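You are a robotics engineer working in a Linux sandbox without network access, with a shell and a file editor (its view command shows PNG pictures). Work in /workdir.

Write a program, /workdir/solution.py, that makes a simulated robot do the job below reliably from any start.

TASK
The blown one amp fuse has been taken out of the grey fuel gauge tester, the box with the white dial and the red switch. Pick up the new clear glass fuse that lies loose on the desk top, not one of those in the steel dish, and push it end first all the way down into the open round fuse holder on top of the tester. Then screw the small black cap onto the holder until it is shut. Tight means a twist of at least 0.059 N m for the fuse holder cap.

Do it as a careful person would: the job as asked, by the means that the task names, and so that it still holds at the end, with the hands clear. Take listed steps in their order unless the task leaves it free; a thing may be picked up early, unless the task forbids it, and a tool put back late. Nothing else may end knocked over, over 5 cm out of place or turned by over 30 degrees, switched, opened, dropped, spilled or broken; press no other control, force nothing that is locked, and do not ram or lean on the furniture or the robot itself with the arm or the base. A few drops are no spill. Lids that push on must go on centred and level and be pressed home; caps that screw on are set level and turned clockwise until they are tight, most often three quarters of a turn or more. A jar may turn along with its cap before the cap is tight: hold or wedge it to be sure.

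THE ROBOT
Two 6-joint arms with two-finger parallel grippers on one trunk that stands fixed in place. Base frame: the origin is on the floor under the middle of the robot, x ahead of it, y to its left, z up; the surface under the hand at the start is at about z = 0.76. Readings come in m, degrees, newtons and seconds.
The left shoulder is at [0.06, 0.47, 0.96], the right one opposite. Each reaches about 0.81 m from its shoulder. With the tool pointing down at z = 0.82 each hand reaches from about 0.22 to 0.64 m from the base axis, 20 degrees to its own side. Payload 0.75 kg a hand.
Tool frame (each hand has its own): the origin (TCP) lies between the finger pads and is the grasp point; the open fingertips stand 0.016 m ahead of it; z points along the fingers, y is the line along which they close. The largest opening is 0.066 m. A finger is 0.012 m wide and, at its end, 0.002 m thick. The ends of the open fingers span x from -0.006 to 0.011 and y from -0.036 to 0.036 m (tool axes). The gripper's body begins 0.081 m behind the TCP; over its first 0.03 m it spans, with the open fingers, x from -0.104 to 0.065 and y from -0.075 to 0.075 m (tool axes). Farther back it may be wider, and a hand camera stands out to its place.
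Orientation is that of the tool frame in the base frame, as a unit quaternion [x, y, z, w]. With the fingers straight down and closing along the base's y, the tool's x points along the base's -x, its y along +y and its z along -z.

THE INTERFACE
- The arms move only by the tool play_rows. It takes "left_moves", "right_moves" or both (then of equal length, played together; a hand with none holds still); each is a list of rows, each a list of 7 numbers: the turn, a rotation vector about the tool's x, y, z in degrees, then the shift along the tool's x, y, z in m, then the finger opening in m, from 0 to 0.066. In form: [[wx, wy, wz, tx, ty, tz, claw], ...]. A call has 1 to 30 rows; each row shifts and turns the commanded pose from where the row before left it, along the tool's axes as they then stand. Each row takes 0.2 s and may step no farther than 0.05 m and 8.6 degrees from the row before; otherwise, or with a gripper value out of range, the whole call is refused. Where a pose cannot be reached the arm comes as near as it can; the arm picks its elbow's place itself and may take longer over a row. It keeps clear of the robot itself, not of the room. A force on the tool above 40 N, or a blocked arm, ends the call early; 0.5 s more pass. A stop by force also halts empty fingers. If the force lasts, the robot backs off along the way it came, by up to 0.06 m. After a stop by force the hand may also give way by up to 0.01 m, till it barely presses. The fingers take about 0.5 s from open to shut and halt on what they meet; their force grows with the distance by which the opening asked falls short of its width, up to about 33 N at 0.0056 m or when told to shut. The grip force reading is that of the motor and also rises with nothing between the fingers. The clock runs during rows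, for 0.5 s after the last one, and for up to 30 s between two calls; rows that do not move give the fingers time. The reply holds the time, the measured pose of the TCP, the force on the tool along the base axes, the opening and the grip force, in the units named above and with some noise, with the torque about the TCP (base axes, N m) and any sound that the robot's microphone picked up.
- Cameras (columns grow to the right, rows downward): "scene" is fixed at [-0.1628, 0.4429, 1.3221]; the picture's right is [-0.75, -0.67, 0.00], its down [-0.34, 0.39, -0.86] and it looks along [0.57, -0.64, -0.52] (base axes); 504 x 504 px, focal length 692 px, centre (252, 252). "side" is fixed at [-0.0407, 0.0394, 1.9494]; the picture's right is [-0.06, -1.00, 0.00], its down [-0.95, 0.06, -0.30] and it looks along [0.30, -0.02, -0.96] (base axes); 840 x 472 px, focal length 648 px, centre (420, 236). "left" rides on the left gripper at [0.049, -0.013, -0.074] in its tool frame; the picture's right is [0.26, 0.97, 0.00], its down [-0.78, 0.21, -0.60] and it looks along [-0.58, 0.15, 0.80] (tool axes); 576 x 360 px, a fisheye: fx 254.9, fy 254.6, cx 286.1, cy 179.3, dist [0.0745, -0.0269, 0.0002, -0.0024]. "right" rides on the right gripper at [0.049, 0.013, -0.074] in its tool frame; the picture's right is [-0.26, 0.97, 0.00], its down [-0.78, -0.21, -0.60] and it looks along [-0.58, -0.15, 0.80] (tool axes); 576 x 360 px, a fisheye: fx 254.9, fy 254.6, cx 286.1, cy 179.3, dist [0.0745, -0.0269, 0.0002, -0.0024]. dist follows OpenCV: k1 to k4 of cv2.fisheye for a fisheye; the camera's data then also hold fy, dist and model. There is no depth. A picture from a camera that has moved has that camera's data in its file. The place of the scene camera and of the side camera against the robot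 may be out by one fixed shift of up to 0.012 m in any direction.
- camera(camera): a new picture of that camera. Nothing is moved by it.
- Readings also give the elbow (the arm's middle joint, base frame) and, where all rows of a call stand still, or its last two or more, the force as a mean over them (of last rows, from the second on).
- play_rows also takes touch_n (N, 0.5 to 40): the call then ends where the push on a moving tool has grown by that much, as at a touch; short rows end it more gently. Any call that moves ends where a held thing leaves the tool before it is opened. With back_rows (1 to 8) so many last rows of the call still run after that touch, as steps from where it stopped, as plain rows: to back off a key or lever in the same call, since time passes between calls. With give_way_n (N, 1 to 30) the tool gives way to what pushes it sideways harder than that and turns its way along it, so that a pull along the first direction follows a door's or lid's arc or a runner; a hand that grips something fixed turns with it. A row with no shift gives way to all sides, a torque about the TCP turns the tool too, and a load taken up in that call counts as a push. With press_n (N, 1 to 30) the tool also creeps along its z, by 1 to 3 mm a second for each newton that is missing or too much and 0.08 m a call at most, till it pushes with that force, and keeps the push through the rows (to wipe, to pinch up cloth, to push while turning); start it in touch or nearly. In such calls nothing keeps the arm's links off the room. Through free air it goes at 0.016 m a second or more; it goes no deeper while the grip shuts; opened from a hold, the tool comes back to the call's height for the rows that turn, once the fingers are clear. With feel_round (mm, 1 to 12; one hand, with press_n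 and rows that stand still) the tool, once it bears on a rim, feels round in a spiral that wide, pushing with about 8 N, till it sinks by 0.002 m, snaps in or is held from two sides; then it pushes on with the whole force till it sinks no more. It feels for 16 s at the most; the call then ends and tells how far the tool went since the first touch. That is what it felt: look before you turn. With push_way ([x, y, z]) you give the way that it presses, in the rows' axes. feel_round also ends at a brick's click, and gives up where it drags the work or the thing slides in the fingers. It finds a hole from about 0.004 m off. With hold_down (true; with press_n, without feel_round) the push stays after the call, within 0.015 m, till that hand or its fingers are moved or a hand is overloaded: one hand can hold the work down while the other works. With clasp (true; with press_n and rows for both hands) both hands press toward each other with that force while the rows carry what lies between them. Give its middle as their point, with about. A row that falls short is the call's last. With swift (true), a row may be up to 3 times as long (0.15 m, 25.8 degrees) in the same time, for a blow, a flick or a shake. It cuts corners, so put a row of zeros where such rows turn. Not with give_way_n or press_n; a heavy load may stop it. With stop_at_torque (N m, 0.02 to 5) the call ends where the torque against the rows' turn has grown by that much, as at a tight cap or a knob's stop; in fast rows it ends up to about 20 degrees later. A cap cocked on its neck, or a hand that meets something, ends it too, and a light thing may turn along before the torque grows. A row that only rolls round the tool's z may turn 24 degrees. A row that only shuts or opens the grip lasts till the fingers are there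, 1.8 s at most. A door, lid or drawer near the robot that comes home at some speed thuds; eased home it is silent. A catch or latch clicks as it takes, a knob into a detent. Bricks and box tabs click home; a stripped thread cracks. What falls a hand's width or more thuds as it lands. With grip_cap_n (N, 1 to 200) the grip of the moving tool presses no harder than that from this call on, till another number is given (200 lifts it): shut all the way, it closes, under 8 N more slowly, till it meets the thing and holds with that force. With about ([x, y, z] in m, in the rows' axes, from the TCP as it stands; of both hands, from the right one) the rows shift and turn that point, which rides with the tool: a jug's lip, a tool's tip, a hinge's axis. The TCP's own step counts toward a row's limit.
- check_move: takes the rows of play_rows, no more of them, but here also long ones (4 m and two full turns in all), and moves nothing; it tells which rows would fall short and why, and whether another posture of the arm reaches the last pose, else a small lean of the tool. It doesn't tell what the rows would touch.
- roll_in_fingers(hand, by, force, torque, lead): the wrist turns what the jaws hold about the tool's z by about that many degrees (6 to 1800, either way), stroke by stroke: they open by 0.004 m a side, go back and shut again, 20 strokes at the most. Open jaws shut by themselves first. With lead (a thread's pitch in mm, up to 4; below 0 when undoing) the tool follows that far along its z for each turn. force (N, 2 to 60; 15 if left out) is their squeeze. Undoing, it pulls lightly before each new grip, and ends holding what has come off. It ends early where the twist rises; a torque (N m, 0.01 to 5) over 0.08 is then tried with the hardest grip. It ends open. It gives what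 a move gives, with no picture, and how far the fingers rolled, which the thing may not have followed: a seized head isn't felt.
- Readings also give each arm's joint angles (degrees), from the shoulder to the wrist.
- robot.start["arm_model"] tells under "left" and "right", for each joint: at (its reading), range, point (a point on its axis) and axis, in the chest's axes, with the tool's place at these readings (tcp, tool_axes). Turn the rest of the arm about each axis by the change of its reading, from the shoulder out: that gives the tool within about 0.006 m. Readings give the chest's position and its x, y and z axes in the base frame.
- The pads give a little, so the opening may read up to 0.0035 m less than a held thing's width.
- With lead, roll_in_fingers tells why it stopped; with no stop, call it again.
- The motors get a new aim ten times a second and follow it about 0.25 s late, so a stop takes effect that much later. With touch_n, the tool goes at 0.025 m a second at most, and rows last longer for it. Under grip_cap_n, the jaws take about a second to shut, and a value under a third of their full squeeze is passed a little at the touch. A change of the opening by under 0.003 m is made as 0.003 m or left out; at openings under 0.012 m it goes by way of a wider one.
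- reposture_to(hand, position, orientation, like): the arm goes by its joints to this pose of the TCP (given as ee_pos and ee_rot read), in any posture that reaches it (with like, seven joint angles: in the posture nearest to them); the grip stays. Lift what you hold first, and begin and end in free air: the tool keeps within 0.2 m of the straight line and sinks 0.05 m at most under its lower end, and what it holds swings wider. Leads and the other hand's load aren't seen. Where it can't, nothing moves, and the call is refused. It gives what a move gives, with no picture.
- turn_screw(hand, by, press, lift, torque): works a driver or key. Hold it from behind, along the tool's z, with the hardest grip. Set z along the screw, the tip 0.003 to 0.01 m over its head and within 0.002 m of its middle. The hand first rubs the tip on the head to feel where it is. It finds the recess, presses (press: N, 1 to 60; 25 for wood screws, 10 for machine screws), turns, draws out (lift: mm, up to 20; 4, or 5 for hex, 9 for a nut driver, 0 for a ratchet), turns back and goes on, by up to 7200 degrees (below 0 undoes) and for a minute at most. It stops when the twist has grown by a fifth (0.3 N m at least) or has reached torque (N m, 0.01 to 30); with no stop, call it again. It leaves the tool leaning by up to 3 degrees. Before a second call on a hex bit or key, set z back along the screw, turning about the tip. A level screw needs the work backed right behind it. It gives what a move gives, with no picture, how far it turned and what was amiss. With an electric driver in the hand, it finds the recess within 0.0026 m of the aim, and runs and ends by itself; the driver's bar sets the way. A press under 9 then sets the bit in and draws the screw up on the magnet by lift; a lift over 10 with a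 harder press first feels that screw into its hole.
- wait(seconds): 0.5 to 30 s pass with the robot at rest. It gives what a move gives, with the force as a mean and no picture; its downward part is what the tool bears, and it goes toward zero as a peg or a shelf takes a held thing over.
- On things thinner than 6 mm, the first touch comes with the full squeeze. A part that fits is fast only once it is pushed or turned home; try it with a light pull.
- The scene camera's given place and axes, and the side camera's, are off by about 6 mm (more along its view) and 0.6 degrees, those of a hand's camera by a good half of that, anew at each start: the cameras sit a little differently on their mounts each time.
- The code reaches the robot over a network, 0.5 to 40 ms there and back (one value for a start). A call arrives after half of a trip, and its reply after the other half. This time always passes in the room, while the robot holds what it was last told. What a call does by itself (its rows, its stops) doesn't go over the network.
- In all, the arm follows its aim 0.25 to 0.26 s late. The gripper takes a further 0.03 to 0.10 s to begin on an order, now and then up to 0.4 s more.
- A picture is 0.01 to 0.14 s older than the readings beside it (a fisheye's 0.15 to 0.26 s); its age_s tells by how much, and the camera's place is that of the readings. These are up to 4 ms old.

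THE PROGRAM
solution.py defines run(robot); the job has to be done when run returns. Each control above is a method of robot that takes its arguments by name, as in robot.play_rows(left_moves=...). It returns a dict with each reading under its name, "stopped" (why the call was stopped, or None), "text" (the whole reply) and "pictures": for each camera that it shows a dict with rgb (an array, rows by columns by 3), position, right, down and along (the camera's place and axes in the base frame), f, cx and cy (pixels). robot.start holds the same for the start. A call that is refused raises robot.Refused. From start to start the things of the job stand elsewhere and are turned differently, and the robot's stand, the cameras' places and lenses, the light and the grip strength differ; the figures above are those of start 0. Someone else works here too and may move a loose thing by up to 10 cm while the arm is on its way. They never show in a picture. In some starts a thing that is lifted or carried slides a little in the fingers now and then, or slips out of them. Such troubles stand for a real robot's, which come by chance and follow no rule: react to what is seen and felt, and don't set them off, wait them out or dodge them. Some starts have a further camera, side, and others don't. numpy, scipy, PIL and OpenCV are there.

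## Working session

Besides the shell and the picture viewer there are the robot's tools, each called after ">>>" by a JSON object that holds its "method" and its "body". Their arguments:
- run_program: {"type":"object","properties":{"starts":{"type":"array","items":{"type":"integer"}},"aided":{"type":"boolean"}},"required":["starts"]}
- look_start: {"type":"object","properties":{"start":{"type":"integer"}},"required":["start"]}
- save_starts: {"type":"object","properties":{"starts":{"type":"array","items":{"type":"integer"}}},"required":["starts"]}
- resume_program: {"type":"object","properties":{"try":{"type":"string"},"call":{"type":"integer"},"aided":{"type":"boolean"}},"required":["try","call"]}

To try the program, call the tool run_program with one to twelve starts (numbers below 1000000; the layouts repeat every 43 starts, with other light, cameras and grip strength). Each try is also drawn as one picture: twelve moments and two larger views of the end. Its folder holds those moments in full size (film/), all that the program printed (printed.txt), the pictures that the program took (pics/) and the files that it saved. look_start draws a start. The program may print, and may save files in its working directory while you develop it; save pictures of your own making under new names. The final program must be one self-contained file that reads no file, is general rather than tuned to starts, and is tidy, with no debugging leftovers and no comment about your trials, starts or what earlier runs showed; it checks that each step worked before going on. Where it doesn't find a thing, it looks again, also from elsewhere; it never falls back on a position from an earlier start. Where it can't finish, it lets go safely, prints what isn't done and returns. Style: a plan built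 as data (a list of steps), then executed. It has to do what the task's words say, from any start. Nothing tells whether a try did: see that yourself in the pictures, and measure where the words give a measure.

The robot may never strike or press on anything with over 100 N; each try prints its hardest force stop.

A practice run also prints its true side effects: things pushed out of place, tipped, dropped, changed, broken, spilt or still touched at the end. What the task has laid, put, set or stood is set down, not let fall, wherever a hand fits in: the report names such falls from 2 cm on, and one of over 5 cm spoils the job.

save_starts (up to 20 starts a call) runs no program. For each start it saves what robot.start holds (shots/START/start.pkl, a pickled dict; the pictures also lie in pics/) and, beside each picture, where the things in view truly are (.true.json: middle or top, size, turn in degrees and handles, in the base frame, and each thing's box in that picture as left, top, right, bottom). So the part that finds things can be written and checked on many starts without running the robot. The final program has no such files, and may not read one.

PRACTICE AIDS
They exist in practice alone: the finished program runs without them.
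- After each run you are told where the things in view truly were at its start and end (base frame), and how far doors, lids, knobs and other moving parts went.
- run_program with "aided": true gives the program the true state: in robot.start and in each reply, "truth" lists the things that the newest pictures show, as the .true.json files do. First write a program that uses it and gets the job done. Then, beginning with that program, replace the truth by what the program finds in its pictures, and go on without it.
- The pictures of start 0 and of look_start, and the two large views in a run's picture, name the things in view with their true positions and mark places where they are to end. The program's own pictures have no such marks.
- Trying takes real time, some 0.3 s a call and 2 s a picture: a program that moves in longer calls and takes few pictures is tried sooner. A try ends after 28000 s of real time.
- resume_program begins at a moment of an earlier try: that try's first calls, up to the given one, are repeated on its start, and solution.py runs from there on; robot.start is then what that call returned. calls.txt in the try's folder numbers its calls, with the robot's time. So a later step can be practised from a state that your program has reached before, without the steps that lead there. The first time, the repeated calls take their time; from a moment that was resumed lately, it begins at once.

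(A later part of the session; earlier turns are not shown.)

```bash
cd /workdir && cat parts/50_arm.py parts/60_bench.py
```

```text
# ---------------------------------------------------------------- an arm

def edges(corners):
    """The corners of a convex body and points on the lines between them."""
    return np.unique([a + share * (b - a) for a, b in product(corners, corners) for share in (0, 0.25, 0.5)], axis=0)


FINGER = np.array([[8.6, 0, 16], [-1.8, 0, 16], [8.6, 2, 16], [-1.8, 2, 16], [19, 33, -40], [-15, 33, -40],
                   [20, 0, -66], [-16, 0, -66], [20, 36, -66], [-16, 36, -66]]) * MM
FINGER_SKIN = edges(FINGER)[edges(FINGER)[:, 2] > -0.045]
# the faces of the fingers' rail, the camera and the bracket opposite it
HAND_SKIN = np.concatenate([level_grid(np.array([x, 0, z]), half_x, half_y, 15).reshape(-1, 3) * MM
                            for x, z, half_x, half_y in ((0, -81, 30, 75), (50, -68, 15, 30), (-74, -81, 30, 30), (-130, -120, 0, 30))])


def fingers(points, opening):
    return [(points + [0, opening / 2, 0]) * [1, side, 1] for side in (1, -1)]


def hand_skin(position, axes, opening):
    return np.concatenate([HAND_SKIN, *fingers(FINGER_SKIN, opening)]) @ axes.T + position


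class Arm:
    """Moves one arm. Poses are true ones: the readings corrected by what the calibration has found."""

    # doubt about the joints' zeros, the links' sag, and the camera's turn and shift on its mount
    SPREAD = np.r_[np.array([1.5, 0.8, 1, 2.5, 2, 2.5]) * DEG, 0.03, 0.06, 0.06, [0.3 * DEG] * 3, [3 * MM] * 3]
    READING_NOISE = np.r_[[0.1 * MM] * 3, [0.06 * DEG] * 3]

    def __init__(self, robot, hand):
        self.robot, self.hand = robot, hand
        self.model = Kinematics(hand, robot.start)
        self.faults = np.zeros(len(self.SPREAD))
        self.note(robot.start)
        self.aim, self.claw, self.load = self.joints, min(self.opening, WIDE_OPEN), 0.0
        view, (position, axes) = View(robot.start["pictures"][hand]), self.model.pose(self.joints)
        self.mount = (view.position - position) @ axes, axes.T @ view.axes

    def note(self, reply):
        self.reply = reply
        self.opening, self.push = reply[self.hand + "_opening"], reply[self.hand + "_contact_force"][2]
        coarse = self.model.from_reading(reply[self.hand + "_joint angles"])
        (position, axes), slopes = self.model.pose(coarse), self.model.slopes(coarse) / self.READING_NOISE
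        turned = Rotation.from_quat(reply[self.hand + "_ee_rot"]).as_matrix()
        errors = np.r_[reply[self.hand + "_ee_pos"] - position, turn_between(axes, turned)] / self.READING_NOISE
        self.joints = coarse + np.linalg.solve(slopes @ slopes.T + np.eye(6) / (0.04 * DEG) ** 2, slopes @ errors)

    def bend(self, joints, faults):
        return faults[:6] + np.r_[0, 0, faults[6:9] * self.model.levers(joints), 0]

    def pose(self, joints=None):
        joints = self.joints if joints is None else joints
        return self.model.pose(joints + self.bend(joints, self.faults))

    def posture(self, position, axes, near=None, stretch=False):
        """Readings at which the tool truly has a pose."""
        joints = self.model.joints(position, axes, near, stretch)
        return None if joints is None else joints - self.bend(joints, self.faults)

    def ease(self, joints):
        """How far a posture stays from the joints' stops, a stretched elbow and a straight wrist."""
        if joints is None:
            return -1.0
        stops = np.minimum(joints - self.model.limits[:, 0], self.model.limits[:, 1] - joints)
        return min(stops.min(), joints[2] - 26 * DEG, abs(joints[4]) - 8 * DEG)

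    def camera(self, joints, faults):
        position, axes = self.model.pose(joints + self.bend(joints, faults))
        return position + axes @ (self.mount[0] + faults[12:]), axes @ turn(faults[9:12]) @ self.mount[1]

    def view(self, picture, joints, opening):
        """A picture of the hand's camera, placed at a posture and with the fingers marked."""
        view = View(picture)
        view.position, view.axes = self.camera(joints, self.faults)
        position, axes = self.pose(joints)
        for finger in fingers(FINGER, opening):
            view.hide(finger @ axes.T + position, 2)
        return view

    def look(self):
        self.note(self.robot.wait(seconds=0.5))
        return self.view(self.robot.camera(camera=self.hand)["pictures"][self.hand], self.joints, self.opening)

    def would_see(self, joints, points):
        return self.view(self.robot.start["pictures"][self.hand], joints, self.claw).sample(points)[1]

    def play(self, rows):
        rows = [[*map(float, row), float(self.claw)] for row in rows]
        for first in range(0, len(rows), 30):
            self.note(self.robot.play_rows(**{self.hand + "_moves": rows[first:first + 30]}))
            if self.reply["stopped"]:
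                self.aim = self.joints
                raise Stopped(f"the {self.hand} arm was stopped: {self.reply['stopped']}")

    def follow(self, postures):
        """Plays a row for each posture."""
        poses = [self.model.pose(joints) for joints in [self.aim, *postures]]
        self.aim = postures[-1]
        self.play([np.r_[turn_between(a, b) @ a / DEG, (q - p) @ a] for (p, a), (q, b) in zip(poses, poses[1:])])

    def sweep(self, route, pace):
        """Follows a route of postures, a function of 0 to 1, in rows of about equal length."""
        shares = np.linspace(0, 1, 61)
        postures = np.array([route(share) for share in shares])
        poses = [self.model.pose(joints) for joints in postures]
        cost = np.cumsum([0] + [max(np.linalg.norm(q - p) / 0.025, np.linalg.norm(turn_between(a, b)) / (7 * DEG),
                                    np.abs(change).max() / (9 * DEG), 1e-6)
                                for (p, a), (q, b), change in zip(poses, poses[1:], np.diff(postures, axis=0))])
        steps = np.interp(np.linspace(0, cost[-1], int(cost[-1] / pace) + 2)[1:], cost, shares)
        self.follow([route(share) for share in steps])

    def headroom(self, joints):
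        return hand_skin(*self.pose(joints), self.claw)[:, 2].min()

    def arc(self, start, goal):
        """A route by the joints that keeps the hand, and what hangs from it, over the tester."""
        least = min(self.headroom(start), self.headroom(goal), SAFE_Z + self.load) - 2 * MM
        for rise in np.arange(0, 40, 2) * DEG:
            def route(share):
                return start + (goal - start) * share - [0, rise * 4 * share * (1 - share), 0, 0, 0, 0]
            if all(self.headroom(route(share)) > least for share in np.linspace(0.05, 0.95, 19)):
                break
        return route

    def travel(self, goal):
        """Goes to a posture. Friction alone can trip the force stop of an outstretched arm; it then goes on slowly."""
        try:
            self.sweep(self.arc(self.aim, goal), 1.0)
        except Stopped:
            if self.joints[2] > 65 * DEG or "force" not in self.reply["stopped"]:
                raise
            self.sweep(self.arc(self.aim, goal), 0.5)

    def glide(self, position, axes, stride=0.006, unwind=False):
        """Moves the aim straight on by as much as the hand is short of a pose.

        With unwind the shoulder, which friction holds far longer than the other joints, first gets its lead.
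        """
        start, (now, turned), base = self.joints, self.pose(), self.aim.copy()
        twist = turn_between(turned, axes)
        rows = int(max(np.linalg.norm(position - now) / stride, np.linalg.norm(twist) / (5 * DEG))) + 1
        changes = [self.posture(now + share * (position - now), turn(share * twist) @ turned, start, True) - start
                   for share in np.arange(1, rows + 1) / rows]
        outreach = flat(self.model.links(start)[1] - self.model.shoulder)
        if unwind and changes[-1][1] > 0:
            base[1] = max(base[1], start[1] + 0.9 * DEG * outreach)
        elif unwind:
            base[1] = min(base[1], start[1] - 3.4 * DEG * outreach)
        self.follow([base] * unwind + [base + change for change in changes])

    def lift(self, height):
        position, axes = self.pose()
        self.glide(position + height * UP, axes, 0.008, unwind=True)

    def aloft(self, position, axes):
        """A position at a safe height over a pose, drawn in toward the shoulder as far as the reach demands."""
        position = position + max(SAFE_Z + self.load - hand_skin(position, axes, self.claw)[:, 2].min(), 0) * UP
        inward = heading(bearing(self.model.shoulder - position))
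        for _ in range(40):
            joints = self.posture(position, axes)
            if joints is not None and joints[2] > 36 * DEG:
                break
            position = position + 5 * MM * inward
        return position

    def approach(self, position, axes):
        """Comes to a pose from above."""
        self.travel(self.posture(self.aloft(position, axes), axes, stretch=True))
        self.glide(position, axes, 0.015)

    def withdraw(self):
        """Draws the hand straight up out of its work, and on to a safe height."""
        if self.headroom(self.joints) < SAFE_Z - 0.01:
            for _ in range(3):
                self.lift(0.01)
            position, axes = self.pose()
            self.glide(self.aloft(position, axes), axes, 0.015)

    def lead(self):
        """How far the aim lies under the hand, which tells how hard the hand presses."""
        return self.pose()[0][2] - self.pose(self.aim)[0][2]

    def shift(self, step):
        """Moves the aim without turning it, which shakes the hand least."""
        position, axes = self.model.pose(self.aim)
        self.follow([self.model.joints(position + step, axes, self.aim, True)])

    def where(self, point):
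        position, axes = self.pose()
        return position + axes @ point

    def lower(self, point, goal, axes, gate, patience=2.5 * MM):
        """Lets a point of the tool down a plumb line to a goal, feeling for a touch from the height gate on.

        Returns False if the hand comes to bear on something before.
        """
        self.glide(at_height(goal, max(gate + 0.02, self.where(point)[2] - 0.012)) - axes @ point, axes, unwind=True)
        leads, last = [], np.inf
        for _ in range(70):
            now = self.where(point)
            above, off = now[2] - gate, goal - now
            if off[2] > -0.5 * MM:
                return True
            if len(leads) > 3 and self.lead() > np.median(leads) + 4 * patience:
                return False
            if above > 2 * MM or len(leads) < 3:
                leads.append(self.lead())
            elif self.lead() > max(leads[-8:]) + patience:
                return False
            share = 0.4 if above > 2 * MM else 0.3 * (now[2] < last - 0.5 * MM)
            self.shift(at_height(share * off, -np.clip(0.13 * above, 1.4 * MM, 5 * MM)))
            last = now[2]
        raise Setback(f"the {self.hand} hand does not come down")

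    def grip(self, opening):
        self.claw = opening
        self.play(np.zeros((2, 6)))

    def park(self):
        waist = self.aim[0] / 2
        self.travel(self.model.joints(self.model.shoulder + 0.22 * heading(waist) + 0.12 * UP, tool_axes(waist)))


# ---------------------------------------------------------------- what is where

class Thing:
    """The fuse or the cap. Its axis points to the end that meets the holder; face is the radius of the other end."""

    def __init__(self, name, length, radius, face, spot, measure):
        self.name, self.length, self.radius, self.face = name, length, radius, face
        self.spot, self.measure = spot, measure
        self.middle = self.axis = None
        self.ruled_out = []


class Bench:
    """Finds and measures the tester, the fuse and the cap."""

    # the tester's body, dial, switch, socket and battery: x and y from the holder and height over the panel, in mm
    BLOCKS = np.array([((-125, -24, -99), (23, 60, 0)), ((-121, -12, -99), (-58, 50, 5)), ((-52, -7, -99), (-30, 7, 9)),
                       ((-22, 29, -99), (8, 51, 20)), ((-111, 59, -99), (-83, 83, 10))]) * MM
    # front and top of the platform that carries the arms, with the margin that the robot itself keeps
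    PLATFORM = np.array([0.2, 0.85])
    MAP_STEP = 4 * MM

    def __init__(self, robot):
        self.robot, self.panel = robot, Panel()
        self.arms = [Arm(robot, hand) for hand in HANDS]
        self.fuse = Thing("fuse", FUSE_LENGTH, FUSE_RADIUS, FUSE_FACE, spot_fuses, measure_fuse)
        self.cap = Thing("cap", CAP_HEIGHT, CAP_RADIUS, CAP_FACE, spot_caps, measure_cap)
        self.views = [View(picture) for picture in robot.start["pictures"].values()]
        self.middle = np.mean([arm.model.shoulder for arm in self.arms], 0) + [0.33, 0, 0]
        self.desk = level_grid(at_height(self.middle, DESK_Z), 0.45, 0.45, self.MAP_STEP)
        self.room = np.zeros(self.desk.shape[:2])
        self.holder = self.yaw = self.working = None
        self.calibrated = []

    def panel_middle(self):
        return self.holder + about_z(self.yaw) @ Panel.MIDDLE

    def distance(self, points):
        """From the tester and the robot's own platform to the nearest of some points."""
        local = ((points - self.holder) @ about_z(self.yaw))[:, None]
        gaps = np.maximum(np.maximum(self.BLOCKS[:, 0] - local, local - self.BLOCKS[:, 1]), 0)
        return min(np.linalg.norm(gaps, axis=-1).min(), flat(np.maximum(points[:, ::2] - self.PLATFORM, 0)).min())

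    def room_at(self, point):
        """How far the desk is known to be bare round a point."""
        column, row = np.clip((point - self.desk[0, 0])[:2] / self.MAP_STEP, 0, len(self.room) - 1).round().astype(int)
        return self.room[row, column]

    def map_desk(self, views):
        self.room = np.max([self.room] + [bare_wood(view, self.desk, self.MAP_STEP) for view in views], 0)

    def overview(self):
        """Pictures of the fixed cameras, with the arms out of their way."""
        for arm in self.arms:
            arm.park()
        return [View(self.robot.camera(camera=name)["pictures"][name]) for name in self.robot.start["pictures"] if name not in HANDS]

    def find_tester(self, views):
        score, holder, yaw = max((self.panel.search(view, self.middle, 0.45, np.arange(0, 360, 8) * DEG, 3 * MM)
                                  for view in views), key=lambda found: found[0])
        if score < 0.2:
            raise Setback("the tester is not to be seen")
        self.holder, self.yaw = holder, yaw

    def guess(self, thing, views):
        """Takes the place on which the pictures agree best for that of a thing."""
        clues = [clue for view in views for clue in thing.spot(view, self.middle, 0.38, 1.6 * MM)
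                 if self.distance(clue[1][None]) > 0 and all(flat(clue[1] - place) > 0.025 for place in thing.ruled_out)]
        if not clues:
            raise Setback(f"the {thing.name} is not to be seen")
        _, thing.middle, thing.axis = max(clues, key=lambda clue: 0.01 * clue[0] + sum(
            score ** 2 for score, middle, _ in clues if flat(middle - clue[1]) < 0.03))

    def vantage_points(self, arm, target):
        """Postures at a safe height from which a hand's camera sees a point over the fingertips."""
        eye, postures = arm.mount[0], []
        sight = np.array([22, 0, 16]) * MM - eye
        for yaw, lean in product(np.arange(0, 360, 15) * DEG, np.array([0, 22, -22, 45, -45]) * DEG):
            axes = tool_axes(yaw, lean)
            ray = axes @ sight / -(axes @ sight)[2]
            height = max(SAFE_Z + arm.load - hand_skin(-axes @ eye, axes, WIDE_OPEN)[:, 2].min() - target[2],
                         0.15 / np.linalg.norm(ray))
            joints = arm.posture(target - height * ray - axes @ eye, axes)
            if arm.ease(joints) > 5 * DEG and joints[2] > 42 * DEG and abs(joints[3]) < 70 * DEG and flat(ray) < 1.3:
                postures.append(joints)
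        return postures

    def views_of(self, arm, target, most=3):
        """Pictures of a point from different sides, the steepest first, each taken only when it is asked for."""
        options = sorted(self.vantage_points(arm, target), key=lambda q: flat(arm.camera(q, arm.faults)[0] - target)
                         + 0.02 * abs(q[3]) + 0.01 * np.abs(q - arm.aim).max())
        for _ in range(most):
            if options:
                arm.travel(options[0])
                view = arm.look()
                options = [q for q in options if flat(arm.camera(q, arm.faults)[0] - view.position) > 0.05]
                yield view

    def see_panel(self, view, least, reach, swing):
        """The marks of the panel that a picture shows, and their pixels."""
        yaws = self.yaw + np.arange(-swing, swing + 1, 3) * DEG
        guesses = [(self.holder, self.yaw), self.panel.search(view, self.panel_middle(), reach, yaws, 1.5 * MM)[1:]]
        points, pixels = max((self.panel.follow(view, holder, yaw, 0.01)[2:] for holder, yaw in guesses if yaw is not None),
                             key=lambda found: len(found[0]))
        return (points, pixels) if len(points) >= least else None

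    def track(self, view, least=3, reach=0.02, swing=12):
        """Corrects the tester's place by a picture of a calibrated hand, and tells whether that showed it."""
        found = self.see_panel(view, least, reach, swing)
        if found:
            x = fit(lambda x: (view.pixels(found[0] @ about_z(self.yaw + x[3]).T + self.holder + x[:3]) - found[1]) / 0.3,
                    np.array([0.1, 0.1, 0.5 * MM, 0.5]))
            self.holder, self.yaw = self.holder + x[:3], self.yaw + x[3]
        return bool(found)

    def sight_tester(self, arm):
        """Measures the tester from above, wherever it may have been moved."""
        if not any(self.track(view, 5, 0.12, 45) for view in self.views_of(arm, self.panel_middle())):
            self.find_tester(self.overview())
            if not any(self.track(view, 5, 0.05) for view in self.views_of(arm, self.panel_middle())):
                raise Setback("the tester is not where it was")

    def use(self, arm):
        """Gives an arm the bench to itself, calibrated. Each arm has its own measure of where things are."""
        if arm is self.working and arm in self.calibrated:
            return
        if self.working not in (None, arm):
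            self.working.park()
        self.working, before, views = arm, self.holder, []
        if arm in self.calibrated:
            self.sight_tester(arm)
        else:
            views = self.calibrate(arm)
        shift = at_height(self.holder - before, 0) * (flat(self.holder - before) < 0.05)
        self.desk, self.fuse.middle, self.cap.middle = (place + shift for place in (self.desk, self.fuse.middle, self.cap.middle))
        self.map_desk(views)

    def calibrate(self, arm):
        """Fits the arm's faults and the tester's place to pictures of the panel from many postures; returns the pictures."""
        options, route = self.vantage_points(arm, self.panel_middle()), [arm.aim]
        weights = np.array([3, 3, 3, 1.5, 1.5, 1])
        for _ in range(12 * bool(options)):
            route.append(max(options, key=lambda q: min(np.linalg.norm(weights * (q - other)) for other in route)))
        route, shots, misfits = route[1:], [], []
        while route and len(shots) + len(route) >= 7:
            arm.travel(route.pop(int(np.argmin([np.abs(q - arm.aim).max() for q in route]))))
            view = arm.look()
            found = self.see_panel(view, 5, 0.04 if shots else 0.07, 15)
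            if found:
                shots.append((view, arm.joints, *found))
                misfits = self.adjust(arm, shots)
        while len(shots) >= 7 and max(misfits) > 1:
            shots.pop(np.argmax(misfits))
            misfits = self.adjust(arm, shots)
        if len(shots) < 11:
            print(f"calibrated {arm.hand}", len(shots), np.round(max(misfits, default=0), 2))
        if len(shots) < 7:
            arm.faults = 0 * arm.faults
            self.find_tester(self.overview())
            raise Setback(f"the {arm.hand} arm could not be calibrated")
        self.calibrated.append(arm)
        return [shot[0] for shot in shots]

    def adjust(self, arm, shots):
        """Fits faults and tester to the pictures so far; returns each picture's misfit in pixels."""
        def errors(x):
            for view, joints, points, pixels in shots:
                view.position, view.axes = arm.camera(joints, x[4:])
                yield view.pixels(points @ about_z(self.yaw + x[3]).T + holder + x[:3]) - pixels

        holder = at_height(self.holder, PANEL_Z)
        x = fit(lambda x: np.concatenate(list(errors(x))) / 0.5, np.r_[0.02, 0.02, MM, 0.1, arm.SPREAD], np.r_[np.zeros(4), arm.faults])
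        misfits = [flat(error).mean() for error in errors(x)]
        self.holder, self.yaw, arm.faults = holder + x[:3], self.yaw + x[3], x[4:]
        return misfits

    def confirm(self, arm, thing):
        """Measures a thing from close above. It is there if two pictures agree, which they do not on a gleam."""
        sightings = []
        for view in self.views_of(arm, thing.middle, 4):
            found = thing.measure(view, thing.middle, 0.045)
            if found:
                for middle, axis in sightings:
                    if flat(middle - found[0]) < 4 * MM and abs(axis @ found[1]) > 0.97:
                        thing.middle, thing.axis = middle, axis
                        return True
                sightings.append(found)
        return False

    def search(self, thing):
        """Looks afresh for a thing that is not where it was thought to be, farther round each time."""
        thing.ruled_out.append(thing.middle)
        tries = len(thing.ruled_out)
        places = [thing.middle + 0.07 * tries * heading(angle + tries) for angle in np.arange(0, 360, 120) * DEG]
        views = [view for place in places for view in self.views_of(self.working, place, 1)]
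        self.guess(thing, views + self.overview())
```

```bash
cd /workdir && cat parts/70_planner.py parts/80_job.py
```

```text
# ---------------------------------------------------------------- which arm, and which way round

Choice = namedtuple("Choice", "merit arm yaw lean width")
YAWS = np.arange(0, 360, 15) * DEG
GAP = 7 * MM  # between a thing and each open finger
PADS = np.array([3.9, 0, 13]) * MM
CAP_MIDDLE = CAP_SEAT + CAP_HEIGHT / 2


def best_of(choices):
    return max(choices, key=lambda choice: choice.merit)


def grip_point(thing, lean):
    """A thing's middle in the tool frame. The fuse is thin, so the fingertips go right down to the desk."""
    if thing.name == "cap":
        return PADS
    return FINGER[0] + np.array([5 * MM + 6.4 * MM * lean, 0, FUSE_RADIUS]) @ tool_axes(0, lean)


class Planner:
    """Rates poses of the hands: merit 1 is a comfortable posture with room to spare, under 0 is out of the question."""

    def __init__(self, bench):
        self.bench = bench

    def merit(self, arm, point, goal, axes, width, beside=None):
        position = goal - axes @ point
        low, high = arm.posture(position, axes), arm.posture(position + 0.05 * UP, axes)
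        merit = min(arm.ease(low), arm.ease(high), 25 * DEG) / (25 * DEG)
        if merit <= 0:
            return -1.0
        skin = hand_skin(position, axes, width + 2 * GAP)
        room = self.bench.distance(skin) - MM
        if beside is not None:
            room = min(room, np.linalg.norm(skin - beside, axis=-1).min() - 0.02)
        camera = position + axes @ arm.mount[0]
        unknown = camera[2] < DESK_Z + 0.07 and flat(camera) > flat(goal) and self.bench.room_at(camera) < 0.03
        return min(merit, room / (5 * MM)) - 0.1 * abs(low[3]) - 0.4 * unknown + 0.05 * (arm is self.bench.working)

    def at_holder(self, arm, point, height, lean, width):
        """The best yaw for bringing a point of the tool to a height over the holder."""
        goal = self.bench.holder + height * UP
        return best_of(Choice(self.merit(arm, point, goal, tool_axes(yaw, lean), width), arm, yaw, lean, width) for yaw in YAWS)

    def upright(self):
        """The arm that comes down best on the holder, leaning no more than its reach demands."""
        choices = [self.at_holder(arm, PADS, CAP_MIDDLE, lean, 2 * CAP_RADIUS)
                   for arm, lean in product(self.bench.arms, np.arange(0, 25, 6) * DEG)]
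        return best_of(choice._replace(merit=choice.merit - 2.5 * choice.lean) for choice in choices)

    def fitting(self, arm, thing, point, lean):
        """How to bring a thing that is held at a point to the holder, with the tool at a lean."""
        height = CAP_MIDDLE if thing is self.bench.cap else FUSE_LENGTH / 2 - 7 * MM
        return self.at_holder(arm, point, height, lean, 2 * thing.radius)

    def on_desk(self, arm, thing, middle, yaw, lean, width):
        other = self.bench.cap.middle if thing is self.bench.fuse else None
        merit = self.merit(arm, grip_point(thing, lean), middle, tool_axes(yaw, lean), width, other)
        return Choice(merit - 0.4 * abs(lean), arm, yaw, lean, width)

    def grasps(self, arm, thing, middle, axis, leans, endwise=False):
        """Ways to take a thing by its sides, or a lying one by its ends."""
        yaws = YAWS[::2] if standing(axis) else bearing(axis) + np.array([0, np.pi]) + endwise * np.pi / 2
        width = thing.length if endwise else 2 * thing.radius
        return [self.on_desk(arm, thing, middle, yaw, lean * DEG, width) for yaw, lean in product(yaws, leans)]

    def delivery(self, thing, middle, axis, fittings):
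        """The best grasp with which an arm also gets a thing to the holder; fittings keeps what has been rated.

        A lying thing is taken with the hand leaning one way, and stood on end by leaning it the other way.
        """
        choices = []
        leans, tipping = ((0, 15, 30), 0) if standing(axis) else ((45,), np.pi / 2)
        for arm in self.bench.arms:
            for grasp in self.grasps(arm, thing, middle, axis, leans):
                key = arm, grasp.lean - tipping
                if key not in fittings:
                    fittings[key] = self.fitting(arm, thing, grip_point(thing, grasp.lean), key[1]).merit
                backward = thing is self.bench.cap and axis @ tool_axes(grasp.yaw, grasp.lean)[:, 2] < 0
                choices.append(grasp._replace(merit=min(grasp.merit + 0.2 * tipping, fittings[key]) - 2 * backward))
        return best_of(choices)

    def layby(self, thing, grasp, tipping, fittings):
        """The nearest bare spot where a held thing can be put down for a good delivery: merit, place and tool axes."""
        spots = self.bench.desk[::5, ::5][self.bench.room[::5, ::5] > 0.035]
        best, held = (-1.0, None, None), thing.axis @ tool_axes(grasp.yaw, grasp.lean)
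        for spot in sorted(spots, key=lambda spot: flat(spot - thing.middle))[:250]:
            middle = at_height(spot, DESK_Z + thing.radius if tipping else thing.middle[2])
            puts = [self.on_desk(grasp.arm, thing, middle, yaw, grasp.lean + tipping, grasp.width) for yaw in YAWS]
            for put in [best_of(puts)] if standing(thing.axis) and not tipping else puts:
                if put.merit > best[0]:
                    axes = tool_axes(put.yaw, put.lean)
                    merit = min(put.merit + 0.15, self.delivery(thing, middle, at_rest(axes @ held), fittings).merit)
                    best = max(best, (merit - 0.5 * flat(spot - thing.middle), middle, axes), key=lambda option: option[0])
            if best[0] > 1 - 0.5 * flat(spot - thing.middle) - 0.15:
                break
        return best

    def route(self, thing):
        """A grasp, and where to put the thing down on the way if no arm can bring it to the holder at one go.

        A cap that stands on its head is put down on its side.
        """
        fittings = {}
        direct = self.delivery(thing, thing.middle, thing.axis, fittings)
        if direct.merit < 0.65:
            inverted = thing.axis[2] > 0.7
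            ways = [((-30,) if inverted else (0, 15, 30, 45), False)] + [((0, 15), True)] * (not standing(thing.axis))
            grasp = best_of(grasp for arm, way in product(self.bench.arms, ways)
                            for grasp in self.grasps(arm, thing, thing.middle, thing.axis, *way))
            merit, *layby = self.layby(thing, grasp, inverted * 80 * DEG, fittings)
            if min(merit, grasp.merit + 0.15) > max(direct.merit + 0.15, 0):
                return grasp, layby
        return direct, None


# ---------------------------------------------------------------- the job

class Hold:
    """A thing in a hand: its middle and axis in the tool frame, and its width between the fingers."""

    def __init__(self, arm, thing, middle, axis, width):
        self.arm, self.thing, self.middle, self.axis, self.width = arm, thing, middle, axis, width
        self.entered, self.slid = False, 0.0

    def foot(self):
        return self.middle + self.axis * self.thing.length / 2

    def lean(self):
        """Of the tool, for the thing to hang plumb."""
        return np.arctan2(self.axis[0], self.axis[2])

    def firm(self):
        return abs(self.arm.opening + 1.3 * MM - self.width) < 2 * MM

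    def match(self, view, way, reach):
        """Contrast and shift along a way of the thing in a picture: the fuse by its end face, the cap also by its outline."""
        thing, (position, axes) = self.thing, self.arm.pose()
        ways, axis = np.array([way, [0, 1, 0]]), axes @ self.axis

        def score(offset):
            middle = position + axes @ (self.middle + offset @ ways)
            face = cylinder(middle - axis * thing.length / 2, axis, thing.face, 0)
            body = cylinder(middle + 0.6 * MM * axis, axis, thing.radius, thing.length - 1.2 * MM)
            return np.mean([view.contrast(face), view.evenness(face)] + [view.contrast(body)] * (thing.name == "cap"))

        contrast, offset = settle(score, (reach, 1.5 * MM), 0.5 * MM)
        return contrast, offset @ ways

    def measure(self, view):
        """Finds how far off the middle of the fingers a thing is that still rests on the desk."""
        contrast, shift = self.match(view, np.cross([0, 1, 0], self.axis), 4.5 * MM)
        print("held", round(contrast, 2), ((self.middle + shift) / MM).round(1))
        if contrast > 0.5:
            self.middle = self.middle + shift

    def remeasure(self, view):
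        """Follows the thing's sliding in the fingers, which goes along its axis as it hangs."""
        contrast, shift = self.match(view, np.cross([0, 1, 0], self.axis), 4.5 * MM)
        if abs(shift[0]) + abs(shift[2]) > 0.8 * MM:
            contrast, shift = self.match(view, self.axis, 9 * MM)
            print("in hand", round(contrast, 2), (shift / MM).round(1))
        self.middle, self.slid = self.middle + shift, self.slid + shift @ self.axis
        if contrast < 0.45 or abs(self.slid) > 4.5 * MM or not self.firm():
            raise Setback(f"the {self.thing.name} has slipped")


class Job:
    def __init__(self, robot):
        self.bench = Bench(robot)
        self.planner = Planner(self.bench)
        self.hold = self.origin = None
        self.wary, self.fuse_top, self.twists = True, FUSE_TOP * UP, []

    def survey(self):
        bench = self.bench
        views = bench.overview()
        bench.map_desk(views)
        bench.find_tester(views)
        for thing in (bench.fuse, bench.cap):
            bench.guess(thing, views + bench.views)

    def fetch(self, thing):
        """Ends with a thing in a hand that can bring it to the holder."""
        bench = self.bench
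        thing.ruled_out.clear()
        for _ in range(8):
            if self.hold:
                return
            arm = self.planner.route(thing)[0].arm
            bench.use(arm)
            if not bench.confirm(arm, thing):
                bench.search(thing)
                continue
            grasp, layby = self.planner.route(thing)
            print("route", thing.name, thing.middle, round(grasp.merit, 2), grasp.arm.hand, round(grasp.yaw / DEG), round(grasp.lean / DEG), layby and layby[0])
            if grasp.arm is arm and grasp.merit > 0:
                self.pick(thing, grasp)
                if layby:
                    self.put_down(*layby)
        if not self.hold:
            raise Setback(f"the {thing.name} cannot be reached")

    def pick(self, thing, grasp):
        arm, axes, point = grasp.arm, tool_axes(grasp.yaw, grasp.lean), grip_point(thing, grasp.lean)
        is_fuse = thing is self.bench.fuse
        axis = -thing.axis if is_fuse and thing.axis @ heading(grasp.yaw) < 0 else thing.axis
        arm.claw = grasp.width + 2 * GAP
        arm.approach(thing.middle + 0.035 * UP - axes @ point, axes)
        seen = thing.measure(arm.look(), thing.middle, 0.012)
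        self.wary = not self.wary or bool(seen and flat(seen[0] - thing.middle) < 6 * MM)
        if not self.wary:
            raise Moved(f"the {thing.name} is not under the hand")
        arm.lower(point, thing.middle - is_fuse * 6 * MM * UP, axes, thing.middle[2] + MM)
        arm.grip(0.0)
        position, axes = arm.pose()
        middle = at_height(thing.middle, arm.where(point)[2]) if is_fuse else thing.middle
        along = axis @ axes * ([0, 1, 0] if grasp.width == thing.length else [1, 0, 1])
        hold = Hold(arm, thing, (middle - position) @ axes * [1, 0, 1], along / np.linalg.norm(along), grasp.width)
        self.hold, self.origin, arm.load = hold, (thing.middle, axes), 0.012
        if not hold.firm():
            raise Setback(f"the fingers missed the {thing.name}")
        if hold.axis[2] > 0.6:
            hold.measure(arm.look())
        arm.withdraw()

    def let_go(self):
        arm, self.hold = self.bench.working, None
        arm.load = 0.0
        if not arm.claw:
            arm.grip(arm.opening + 2 * GAP + MM)
        arm.withdraw()

    def put_down(self, middle, axes):
        hold = self.hold
        hold.arm.approach(middle + 0.04 * UP - axes @ hold.middle, axes)
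        hold.arm.lower(hold.middle, middle - 8 * MM * UP, axes, middle[2] + 2 * MM)
        hold.thing.middle = at_height(hold.arm.where(hold.middle), middle[2])
        hold.thing.axis = at_rest(axes @ hold.axis)
        self.let_go()

    def sight_fuse(self, height=FUSE_TOP):
        """Looks where the top of the fuse is, which leans loosely in the holder, and tells whether it was seen."""
        bench, self.fuse_top = self.bench, height * UP
        for view in bench.views_of(bench.working, bench.holder):
            if bench.track(view, 3, 0.05, 20):
                def score(offset):
                    face = cylinder(bench.holder + np.r_[offset, height], UP, FUSE_FACE, 0)
                    return (view.contrast(face) + view.evenness(face)) / 2

                contrast, offset = settle(score, 0.32 * height, 0.5 * MM)
                print("fuse top", round(contrast, 2), (offset / MM).round(1))
                if contrast > 0.6:
                    self.fuse_top = np.r_[offset, height] @ about_z(bench.yaw)
                    return True
        return False

    def lookout(self, arm, position, axes):
        """A position near a given one from which the hand's camera sees enough of the panel's marks."""
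        bench, corners = self.bench, np.array(list(product((1, -1), (1, -1), (0,))))
        marks = (Panel.MARKS[:, None, :3] + corners * Panel.MARKS[:, None, [3, 4, 4]]) @ about_z(bench.yaw).T + bench.holder

        def worth(step):
            joints = arm.posture(position + step, axes)
            if arm.ease(joints) < 10 * DEG:
                return -flat(step)
            return min(arm.would_see(joints, marks).all(1).sum(), 5) - flat(step) / 0.03

        return position + max((share * heading(bearing(axes[:, 1]) - np.pi / 2) for share in np.arange(-3, 6) * 0.012), key=worth)

    def hover(self, arm, point, axes, height):
        """Brings a point of the tool to a height near the holder, measures the tester from there, returns the picture."""
        bench, planned = self.bench, self.bench.holder
        for last in (False, True):
            position = self.lookout(arm, bench.holder + height * UP - axes @ point, axes)
            if flat(position - arm.pose()[0]) < 0.07 and np.linalg.norm(turn_between(axes, arm.pose()[1])) < 5 * DEG:
                arm.glide(at_height(arm.pose()[0], position[2]), axes, 0.015)
                arm.glide(position, axes, 0.015)
            else:
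                arm.approach(position, axes)
            view = arm.look()
            if bench.track(view) or last:
                return view
            print("not tracked")
            arm.withdraw()
            bench.sight_tester(arm)
            if flat(bench.holder - planned) > 0.02:
                raise Moved("the tester has been moved")

    def mate(self):
        """Lets the held thing down until its foot has entered the holder, or has gone over the fuse.

        After each touch on a rim the hand lifts, measures again and tries the likeliest place that is left.
        """
        bench, hold, arm = self.bench, self.hold, self.hold.arm
        choice, capping = self.planner.fitting(arm, hold.thing, hold.middle, hold.lean()), hold.thing is bench.cap
        if choice.merit < -0.1:
            raise Setback(f"the {arm.hand} arm cannot bring the {hold.thing.name} to the holder")
        axes = tool_axes(choice.yaw, choice.lean)
        offsets = level_grid(0, 4 * MM, 4 * MM, 0.25 * MM)
        chances = (1 + ((offsets @ about_z(choice.yaw) / [1.2 * MM, 0.7 * MM, 1]) ** 2).sum(-1) / 4) ** -3
        for attempt in range(8):
            if capping and attempt:
                self.sight_fuse()
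            opening = capping * about_z(bench.yaw) @ self.fuse_top
            hold.remeasure(self.hover(arm, hold.foot(), axes, opening[2] + 0.04))
            target = bench.holder + opening
            offset = offsets[np.unravel_index(np.argmax(blurred(chances, 2.5)), chances.shape)]
            arm.glide(target + offset + 0.035 * UP - axes @ hold.foot(), axes, 0.015)
            arm.lower(hold.foot(), target + offset - 7 * MM * UP, axes, target[2] + MM)
            if -5 * MM < arm.where(hold.foot())[2] - target[2] < -1.5 * MM:
                self.press(arm, hold.foot(), opening[2] - 2 * MM, 12, 12)
            miss = arm.where(hold.foot()) - target
            print("landed", (offset / MM).round(1), (miss / MM).round(1))
            hold.entered = miss[2] < -4 * MM
            if hold.entered:
                return
            chances *= 1 - 0.9 * np.exp(-(flat(offsets - miss) / (1.1 * MM)) ** 4)
            for _ in range(3):
                arm.lift(0.008)
        raise Setback(f"the {hold.thing.name} does not go in")

    def insert_fuse(self):
        self.fetch(self.bench.fuse)
        self.mate()

    def come_down(self, choice, point, goal, gate):
        """Brings a point of the tool down to a goal, which is given in the tester's axes, after a look at the tester."""
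        bench, arm, axes = self.bench, choice.arm, tool_axes(choice.yaw, choice.lean)
        self.hover(arm, point, axes, gate + 0.04)
        goal, gate = bench.holder + about_z(bench.yaw) @ goal, bench.holder[2] + gate
        arm.glide(at_height(goal, gate + 0.035) - axes @ point, axes, 0.015)
        arm.lower(point, goal, axes, gate)

    def press(self, arm, point, home, force, most):
        """Pushes a point down the holder's axis until it stands at its home height, and returns its height."""
        heights = []
        while len(heights) < 30:
            now = arm.where(point) - self.bench.holder
            heights.append(now[2])
            at_home = len(heights) > 2 and heights[-3] - now[2] < 0.5 * MM and now[2] < home + 2 * MM
            if arm.push > (force if at_home else most) or now[2] < home - 4 * MM:
                break
            try:
                arm.shift(at_height(-0.25 * now * (arm.push < 12), -2 * MM))
            except Stopped:
                break
        print("press", (np.array(heights) / MM).round(1)[[0, -1]], len(heights), arm.push)
        return heights[-1]

    def push_fuse(self):
        self.let_go()
        choice = self.planner.upright()
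        arm = choice.arm
        self.bench.use(arm)
        tips = np.array([3.4 + 12 * choice.lean, 0, 16]) * MM
        arm.claw = 0.0
        seen = self.sight_fuse(FUSE_TOP + 4 * MM)
        self.come_down(choice, tips, at_height(self.fuse_top, FUSE_TOP - 5 * MM), FUSE_LENGTH - 3 * MM)
        height = self.press(arm, tips, FUSE_TOP, 18, 36)
        arm.withdraw()
        if height < FUSE_TOP - 4 * MM and not seen:
            raise Undone("there is no fuse in the holder")
        if abs(height - FUSE_TOP + MM) > 3 * MM:
            raise Setback("the fuse is not all the way down")

    def seat_cap(self):
        self.fetch(self.bench.cap)
        self.mate()

    def lower_cap(self):
        if self.hold:
            self.press(self.hold.arm, self.hold.foot(), CAP_SEAT, 11, 20)
        self.let_go()

    def stroke(self, choice):
        """The yaws, clockwise, through which an arm can turn the cap without letting go."""
        arm, middle = choice.arm, self.bench.holder + CAP_MIDDLE * UP

        def onward(step):
            yaws = []
            while len(yaws) < 66:
                axes = tool_axes(choice.yaw + step * (len(yaws) + 1), choice.lean)
                joints = arm.posture(middle - axes @ PADS, axes)
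                if arm.ease(joints) < 12 * DEG:
                    break
                yaws.append(choice.yaw + step * (len(yaws) + 1))
            return yaws

        return onward(5 * DEG)[::-1] + [choice.yaw] + onward(-5 * DEG)

    def tighten_cap(self):
        bench, cap, choice = self.bench, self.bench.cap, self.planner.upright()
        arm, turned = choice.arm, 0
        bench.use(arm)
        while turned < 3 * np.pi:
            yaws = self.stroke(choice)
            arm.claw = choice.width + 2 * GAP
            self.come_down(choice._replace(yaw=yaws[0]), PADS, CAP_MIDDLE * UP, CAP_MIDDLE)
            arm.grip(0.0)
            self.hold = Hold(arm, cap, PADS, None, choice.width)
            self.hold.entered = True
            if not self.hold.firm():
                raise Undone("there is no cap on the holder")
            arm.shift(-5 * MM * UP)
            signs = 0
            for _ in yaws[1:]:
                position, axes = arm.model.pose(arm.aim)
                spin = turn(-5 * DEG * UP @ arm.pose()[1] @ axes.T)
                arm.follow([arm.model.joints(position + axes @ PADS - spin @ axes @ PADS, spin @ axes, arm.aim, True)])
                turned += 5 * DEG
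                self.twists.append(np.array(arm.reply[arm.hand + "_wrist_torque"]) @ -arm.model.pose(arm.joints)[1][:, 2])
                rise = np.array(self.twists[-4:]) - np.median(self.twists)
                if len(self.twists) > 10 and rise.mean() > 0.115:
                    signs += 3 if rise[-1] > 0.19 else 1
                if signs >= 3:
                    break
            print("twists", len(self.twists), np.median(self.twists).round(2), np.round(self.twists[-7:], 2), ((arm.where(PADS) - bench.holder) / MM).round(1))
            self.let_go()
            if signs >= 3:
                return
        raise Setback("the cap does not get tight")

    def retire(self):
        self.bench.sight_tester(self.bench.working)
        self.bench.working.park()

    def recover(self, trouble):
        """Gets the working hand clear, and empty unless its grip is still good. What has entered the holder stays."""
        hold = self.hold
        if hold and not hold.entered:
            if hold.firm():
                hold.arm.withdraw()
                return None if isinstance(trouble, Moved) else self.put_down(*self.origin)
            hold.thing.middle = at_height(hold.arm.where(hold.middle), self.origin[0][2])
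        if self.bench.working:
            self.let_go()


# what is to be done, by which method, and the step to go back to where it finds the earlier work undone
PLAN = [
    ("find the tester, the fuse and the cap", Job.survey, 0),
    ("put the fuse into the holder", Job.insert_fuse, 1),
    ("push the fuse all the way down", Job.push_fuse, 1),
    ("see how the fuse stands", Job.sight_fuse, 1),
    ("put the cap over the fuse", Job.seat_cap, 3),
    ("set the cap on the holder", Job.lower_cap, 3),
    ("screw the cap tight", Job.tighten_cap, 3),
    ("draw the hands back", Job.retire, 3),
]


def run(robot):
    job, index, setbacks = Job(robot), 0, 0
    while index < len(PLAN) and setbacks < 8:
        name, step, back = PLAN[index]
        try:
            step(job)
            index += 1
        except (Setback, robot.Refused) as trouble:
            print(f"trouble, trying to {name}: {trouble}")
            index, setbacks = back if isinstance(trouble, Undone) else index, setbacks + 1
            try:
                job.recover(trouble)
            except (Setback, robot.Refused) as trouble:
                print(f"trouble, getting clear: {trouble}")
    for name, *_ in PLAN[index:]:
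        print(f"not done: {name}")
```

```bash
cd /workdir && cat dev/lib.py dev/logger.py dev/drop.py dev/ed.py dev/f1.py dev/exp.py; ls runs | tail -20; ls dev
```

```text
import pickle,time,glob,sys,json
exec(''.join(open(f).read() for f in sorted(glob.glob('/workdir/parts/[1-8]*.py'))))
np.set_printoptions(precision=2,suppress=True,linewidth=170)
sys.path.insert(0,'/workdir')
from tools_truth import truth
def start(s): return pickle.load(open(f'/workdir/shots/{s}/start.pkl','rb'))
def show(im,k=1,g=1.0):
    im=np.asarray(im,np.float32)
    if im.ndim==2: im=np.dstack([im]*3)
    im=(255*(np.clip(im,0,255)/255)**g).astype(np.uint8)[...,::-1]
    return np.ascontiguousarray(cv2.resize(im,None,fx=k,fy=k,interpolation=cv2.INTER_CUBIC) if k!=1 else im)
def sheet(ims,cols,path='/workdir/view/a.png'):
    h=max(i.shape[0] for i in ims); w=max(i.shape[1] for i in ims); rows=(len(ims)+cols-1)//cols
    o=np.zeros((rows*(h+2),cols*(w+2),3),np.uint8)
    for n,i in enumerate(ims): y,x=(n//cols)*(h+2),(n%cols)*(w+2); o[y:y+i.shape[0],x:x+i.shape[1]]=i
    cv2.imwrite(path,o)
def label(im,t): cv2.putText(im,str(t),(2,11),0,0.4,(0,255,255),1); return im
class FakeRobot:
    def __init__(s,start): s.start=start
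def load(run):
    D=pickle.load(open(glob.glob(f'/workdir/runs/{run}*/log.pkl')[0],'rb')); fr=FakeRobot(D['start']); A={h:Arm(fr,h) for h in HANDS}; V=[]
    for e in D['log']:
        if e['call']=='camera':
            c=e['kw']['camera']; v=View(e['rep']['pictures'][c]); v.n=e['n']; v.cam=c; v.who=e['who']; v.truth={t['name']:t for t in e['rep'].get('truth',[])}
            if c in HANDS:
                a=A[c]; a.joints,a.aim,a.faults,a.mount,a.opening=e['arms'][c]
                v.position,v.axes=a.camera(a.joints,a.faults); v.tool=a.pose(); v.opening=a.opening; v.joints=a.joints; v.faults=a.faults
                for finger in fingers(FINGER,a.opening): v.hide(finger@v.tool[1].T+v.tool[0],2)
            V.append(v)
    return D,V,A
def crop(v,pt,w=50,h=45,k=4,g=0.6,draw=()):
    c=np.round(v.pixels(pt)).astype(int); im=show(np.pad(v.rgb,((200,200),(200,200),(0,0)))[np.clip(c[1],0,v.rgb.shape[0])-h+200:,np.clip(c[0],0,v.rgb.shape[1])-w+200:][:2*h,:2*w],k,g)
    for P,col in draw: cv2.polylines(im,[((v.outline(P)-c+[w,h]+.5)*k*16).astype(np.int32)],True,col,1,cv2.LINE_AA,4)
    return label(im,v.n)


# ---- dev harness
import pickle, time, sys, traceback
np.set_printoptions(precision=4, suppress=True, linewidth=170)
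LOG=[]; ARMS={}; BENCH=[]
class Logger:
    def __init__(s, robot): s.r=robot; s.start=robot.start; s.Refused=robot.Refused; s.n=globals().get('RES',{}).get('n',0)
    def __getattr__(s, name):
        def call(**kw):
            rep=getattr(s.r,name)(**kw); s.n+=1
            f=sys._getframe(1); names=[]
            while f and len(names)<7: names.append(f.f_code.co_name); f=f.f_back
            LOG.append(dict(n=s.n,call=name,kw=kw,rep=rep,who=names,arms={h:(a.joints.copy(),a.aim.copy(),a.faults.copy(),a.mount,a.opening) for h,a in ARMS.items()},extra={k:np.copy(getattr(BENCH[0],k)) for k in ('holder','yaw')} if BENCH else None))
            return rep
        return call
_init=Arm.__init__
def _init2(s,robot,hand): _init(s,robot,hand); ARMS[hand]=s
Arm.__init__=_init2
_binit=Bench.__init__
def _binit2(s,*a): _binit(s,*a); BENCH.append(s)
Bench.__init__=_binit2
def note(tag,**kw): LOG.append(dict(n=-1,call='note',tag=tag,**kw))
_run=run
def run(robot):
    lg=Logger(robot)
    try: _run(lg)
    except Exception: traceback.print_exc(file=sys.stdout)
    finally: pickle.dump(dict(start=lg.start,log=LOG),open('log.pkl','wb'))


# ---- dev only: lets each thing fall once while it is carried
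import sys as _sys
_play=Arm.play; DROPS={'fuse':DROP_FUSE,'cap':DROP_CAP}; _rng=np.random.default_rng(); _left={}
def _play2(s,rows):
    f=_sys._getframe(1); who=[]
    while f: who.append(f.f_code.co_name); f=f.f_back
    name='cap' if 'seat_cap' in who else 'fuse'
    if s.load and not s.claw and DROPS[name] and 'lower' not in who and 'grip' not in who:
        _left.setdefault(name,int(_rng.integers(3,26)))
        if len(rows)>=_left[name]:
            DROPS[name]-=1; _play(s,rows[:_left.pop(name)])
            print('DROP',name,s.pose()[0].round(3),who[2:6])
            s.claw=s.opening+0.008; _play(s,np.zeros((3,6))); s.claw=0.0; _play(s,np.zeros((3,6)))
            s.aim=s.joints; raise Stopped('the thing has left the tool')
        _left[name]-=len(rows)
    _play(s,rows)
Arm.play=_play2
def sub(path, old, new, count=1):
    path='/workdir/parts/'+[f for f in __import__('os').listdir('/workdir/parts') if f.startswith(path)][0]
    s=open(path).read(); assert s.count(old)>=1, (path, old); open(path,'w').write(s.replace(old,new,count))
def between(path, a, b, new):
    path='/workdir/parts/'+[f for f in __import__('os').listdir('/workdir/parts') if f.startswith(path)][0]
    s=open(path).read(); i=s.index(a); j=s.index(b,i); open(path,'w').write(s[:i]+new+s[j:])
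exec(open('dev/lib.py').read())
good=[];bad=[]
for f in sorted(glob.glob('/workdir/runs/02[2-7]*/log.pkl')):
    run=f.split('/')[3]; D,V,A=load(run+'/'[:0]) if False else load(run)
    for v in V:
        if v.cam in HANDS and 'confirm' in v.who and 'insert_fuse' in v.who:
            p,ax=v.tool; ray=ax@(np.array([22,0,16])*MM-A[v.cam].mount[0]); g=v.position+ray*(DESK_Z-v.position[2])/ray[2]
            s=spot_fuses(v,g,0.045,0.8*MM); t=v.truth.get('one amp fuse')
            if s:
                ok=t is not None and flat(np.array(t['centre'])-s[0][1])<0.025
                (good if ok else bad).append((round(float(s[0][0]),2),run[4:],v.n))
print(len(good),sorted(good)[:14],np.median([g[0] for g in good])); print(sorted(bad))


def run(robot):
    job=Job(robot); b=job.bench; job.survey(); cap=b.cap
    def around(arm):
        for v in b.views_of(arm,cap.middle,2): print(measure_cap(v,cap.middle,0.04))
        opts=b.vantage_points(arm,cap.middle)
        ways=[heading(bearing(cap.axis)+k*np.pi) for k in (0,1)]
        for w in ways:
            q=max(opts,key=lambda q:(lambda r:r@w/np.linalg.norm(r))(cap.middle-arm.camera(q,arm.faults)[0]))
            arm.travel(q); print(measure_cap(arm.look(),cap.middle,0.04))
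    arm=job.planner.route(cap)[0].arm; b.use(arm); b.confirm(arm,cap); cap.axis=UP
    grasp,layby=job.planner.route(cap); print(grasp,layby)
    b.use(grasp.arm); arm=grasp.arm; b.confirm(arm,cap); cap.axis=UP
    job.wary=False; job.pick(cap,grasp); job.put_down(*layby); print(cap.middle,cap.axis)
    b.confirm(arm,cap); around(arm); print(cap.middle,cap.axis)
    for g in job.planner.grasps(arm,cap,cap.middle,cap.axis,(45,)):
        print(g)
        if g.merit>0.1:
            b.confirm(arm,cap); job.wary=False; job.pick(cap,g); job.put_down(*job.origin)
    # stand it on its head
    b.confirm(arm,cap); true=at_rest(layby[1]@(-UP@tool_axes(grasp.yaw,grasp.lean))); true=cap.axis*np.sign(true@cap.axis)
    g=Choice(1,arm,bearing(true),50*DEG,2*CAP_RADIUS); g=g._replace(yaw=g.yaw+np.pi)
    m=job.planner.on_desk(arm,cap,cap.middle,g.yaw,g.lean,g.width); print(m)
    if m.merit>0:
        job.wary=False; job.pick(cap,g)
        put=best_of(job.planner.on_desk(arm,cap,cap.middle,y,-33*DEG,g.width) for y in YAWS)
        job.put_down(at_height(cap.middle,0.77),tool_axes(put.yaw,put.lean)); cap.axis=heading(0); around(arm)
025_start57
025_start58
025_start60
025_start61
025_start62
025_start63
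026_start56
026_start64
026_start66
026_start67
026_start68
026_start70
026_start71
026_start72
027_start44
027_start46
027_start48
027_start50
028_start45
028_start47
CAL.pkl
E.pkl
E2.pkl
E3.pkl
ba.py
ba2.py
base0.py
base1.py
build.sh
drop.py
e1.py
e2.py
ed.py
exp.py
f1.py
geo.py
kin.py
lib.py
logger.py
mean.pkl
mkresume.py
p1.py
p2.py
res.py
sheet.py
slide.py
stops.py
t1.py
t2.py
t3.py
t4.py
t5.py
t6.py
t7.py
t8.py
tr.py
tw.py
u1.py
u2.py
u3.py
u4.py
u5.py
u6.py
u7.py
u8.py
u9.py
v1.py
v2.py
v3.py
w1.py
w2.py
w3.py
w4.py
w5.py
w6.py
w7.py
x1.py
x10.py
x11.py
x12.py
x2.py
x3.py
x4.py
x5.py
x6.py
x7.py
x8.py
x9.py
xc.py
xr.py
y1.py
y2.py
y3.py
y4.py
y5.py
z1.py
z10.py
z11.py
z2.py
z3.py
z4.py
z5.py
z6.py
z7.py
z8.py
z9.py
```

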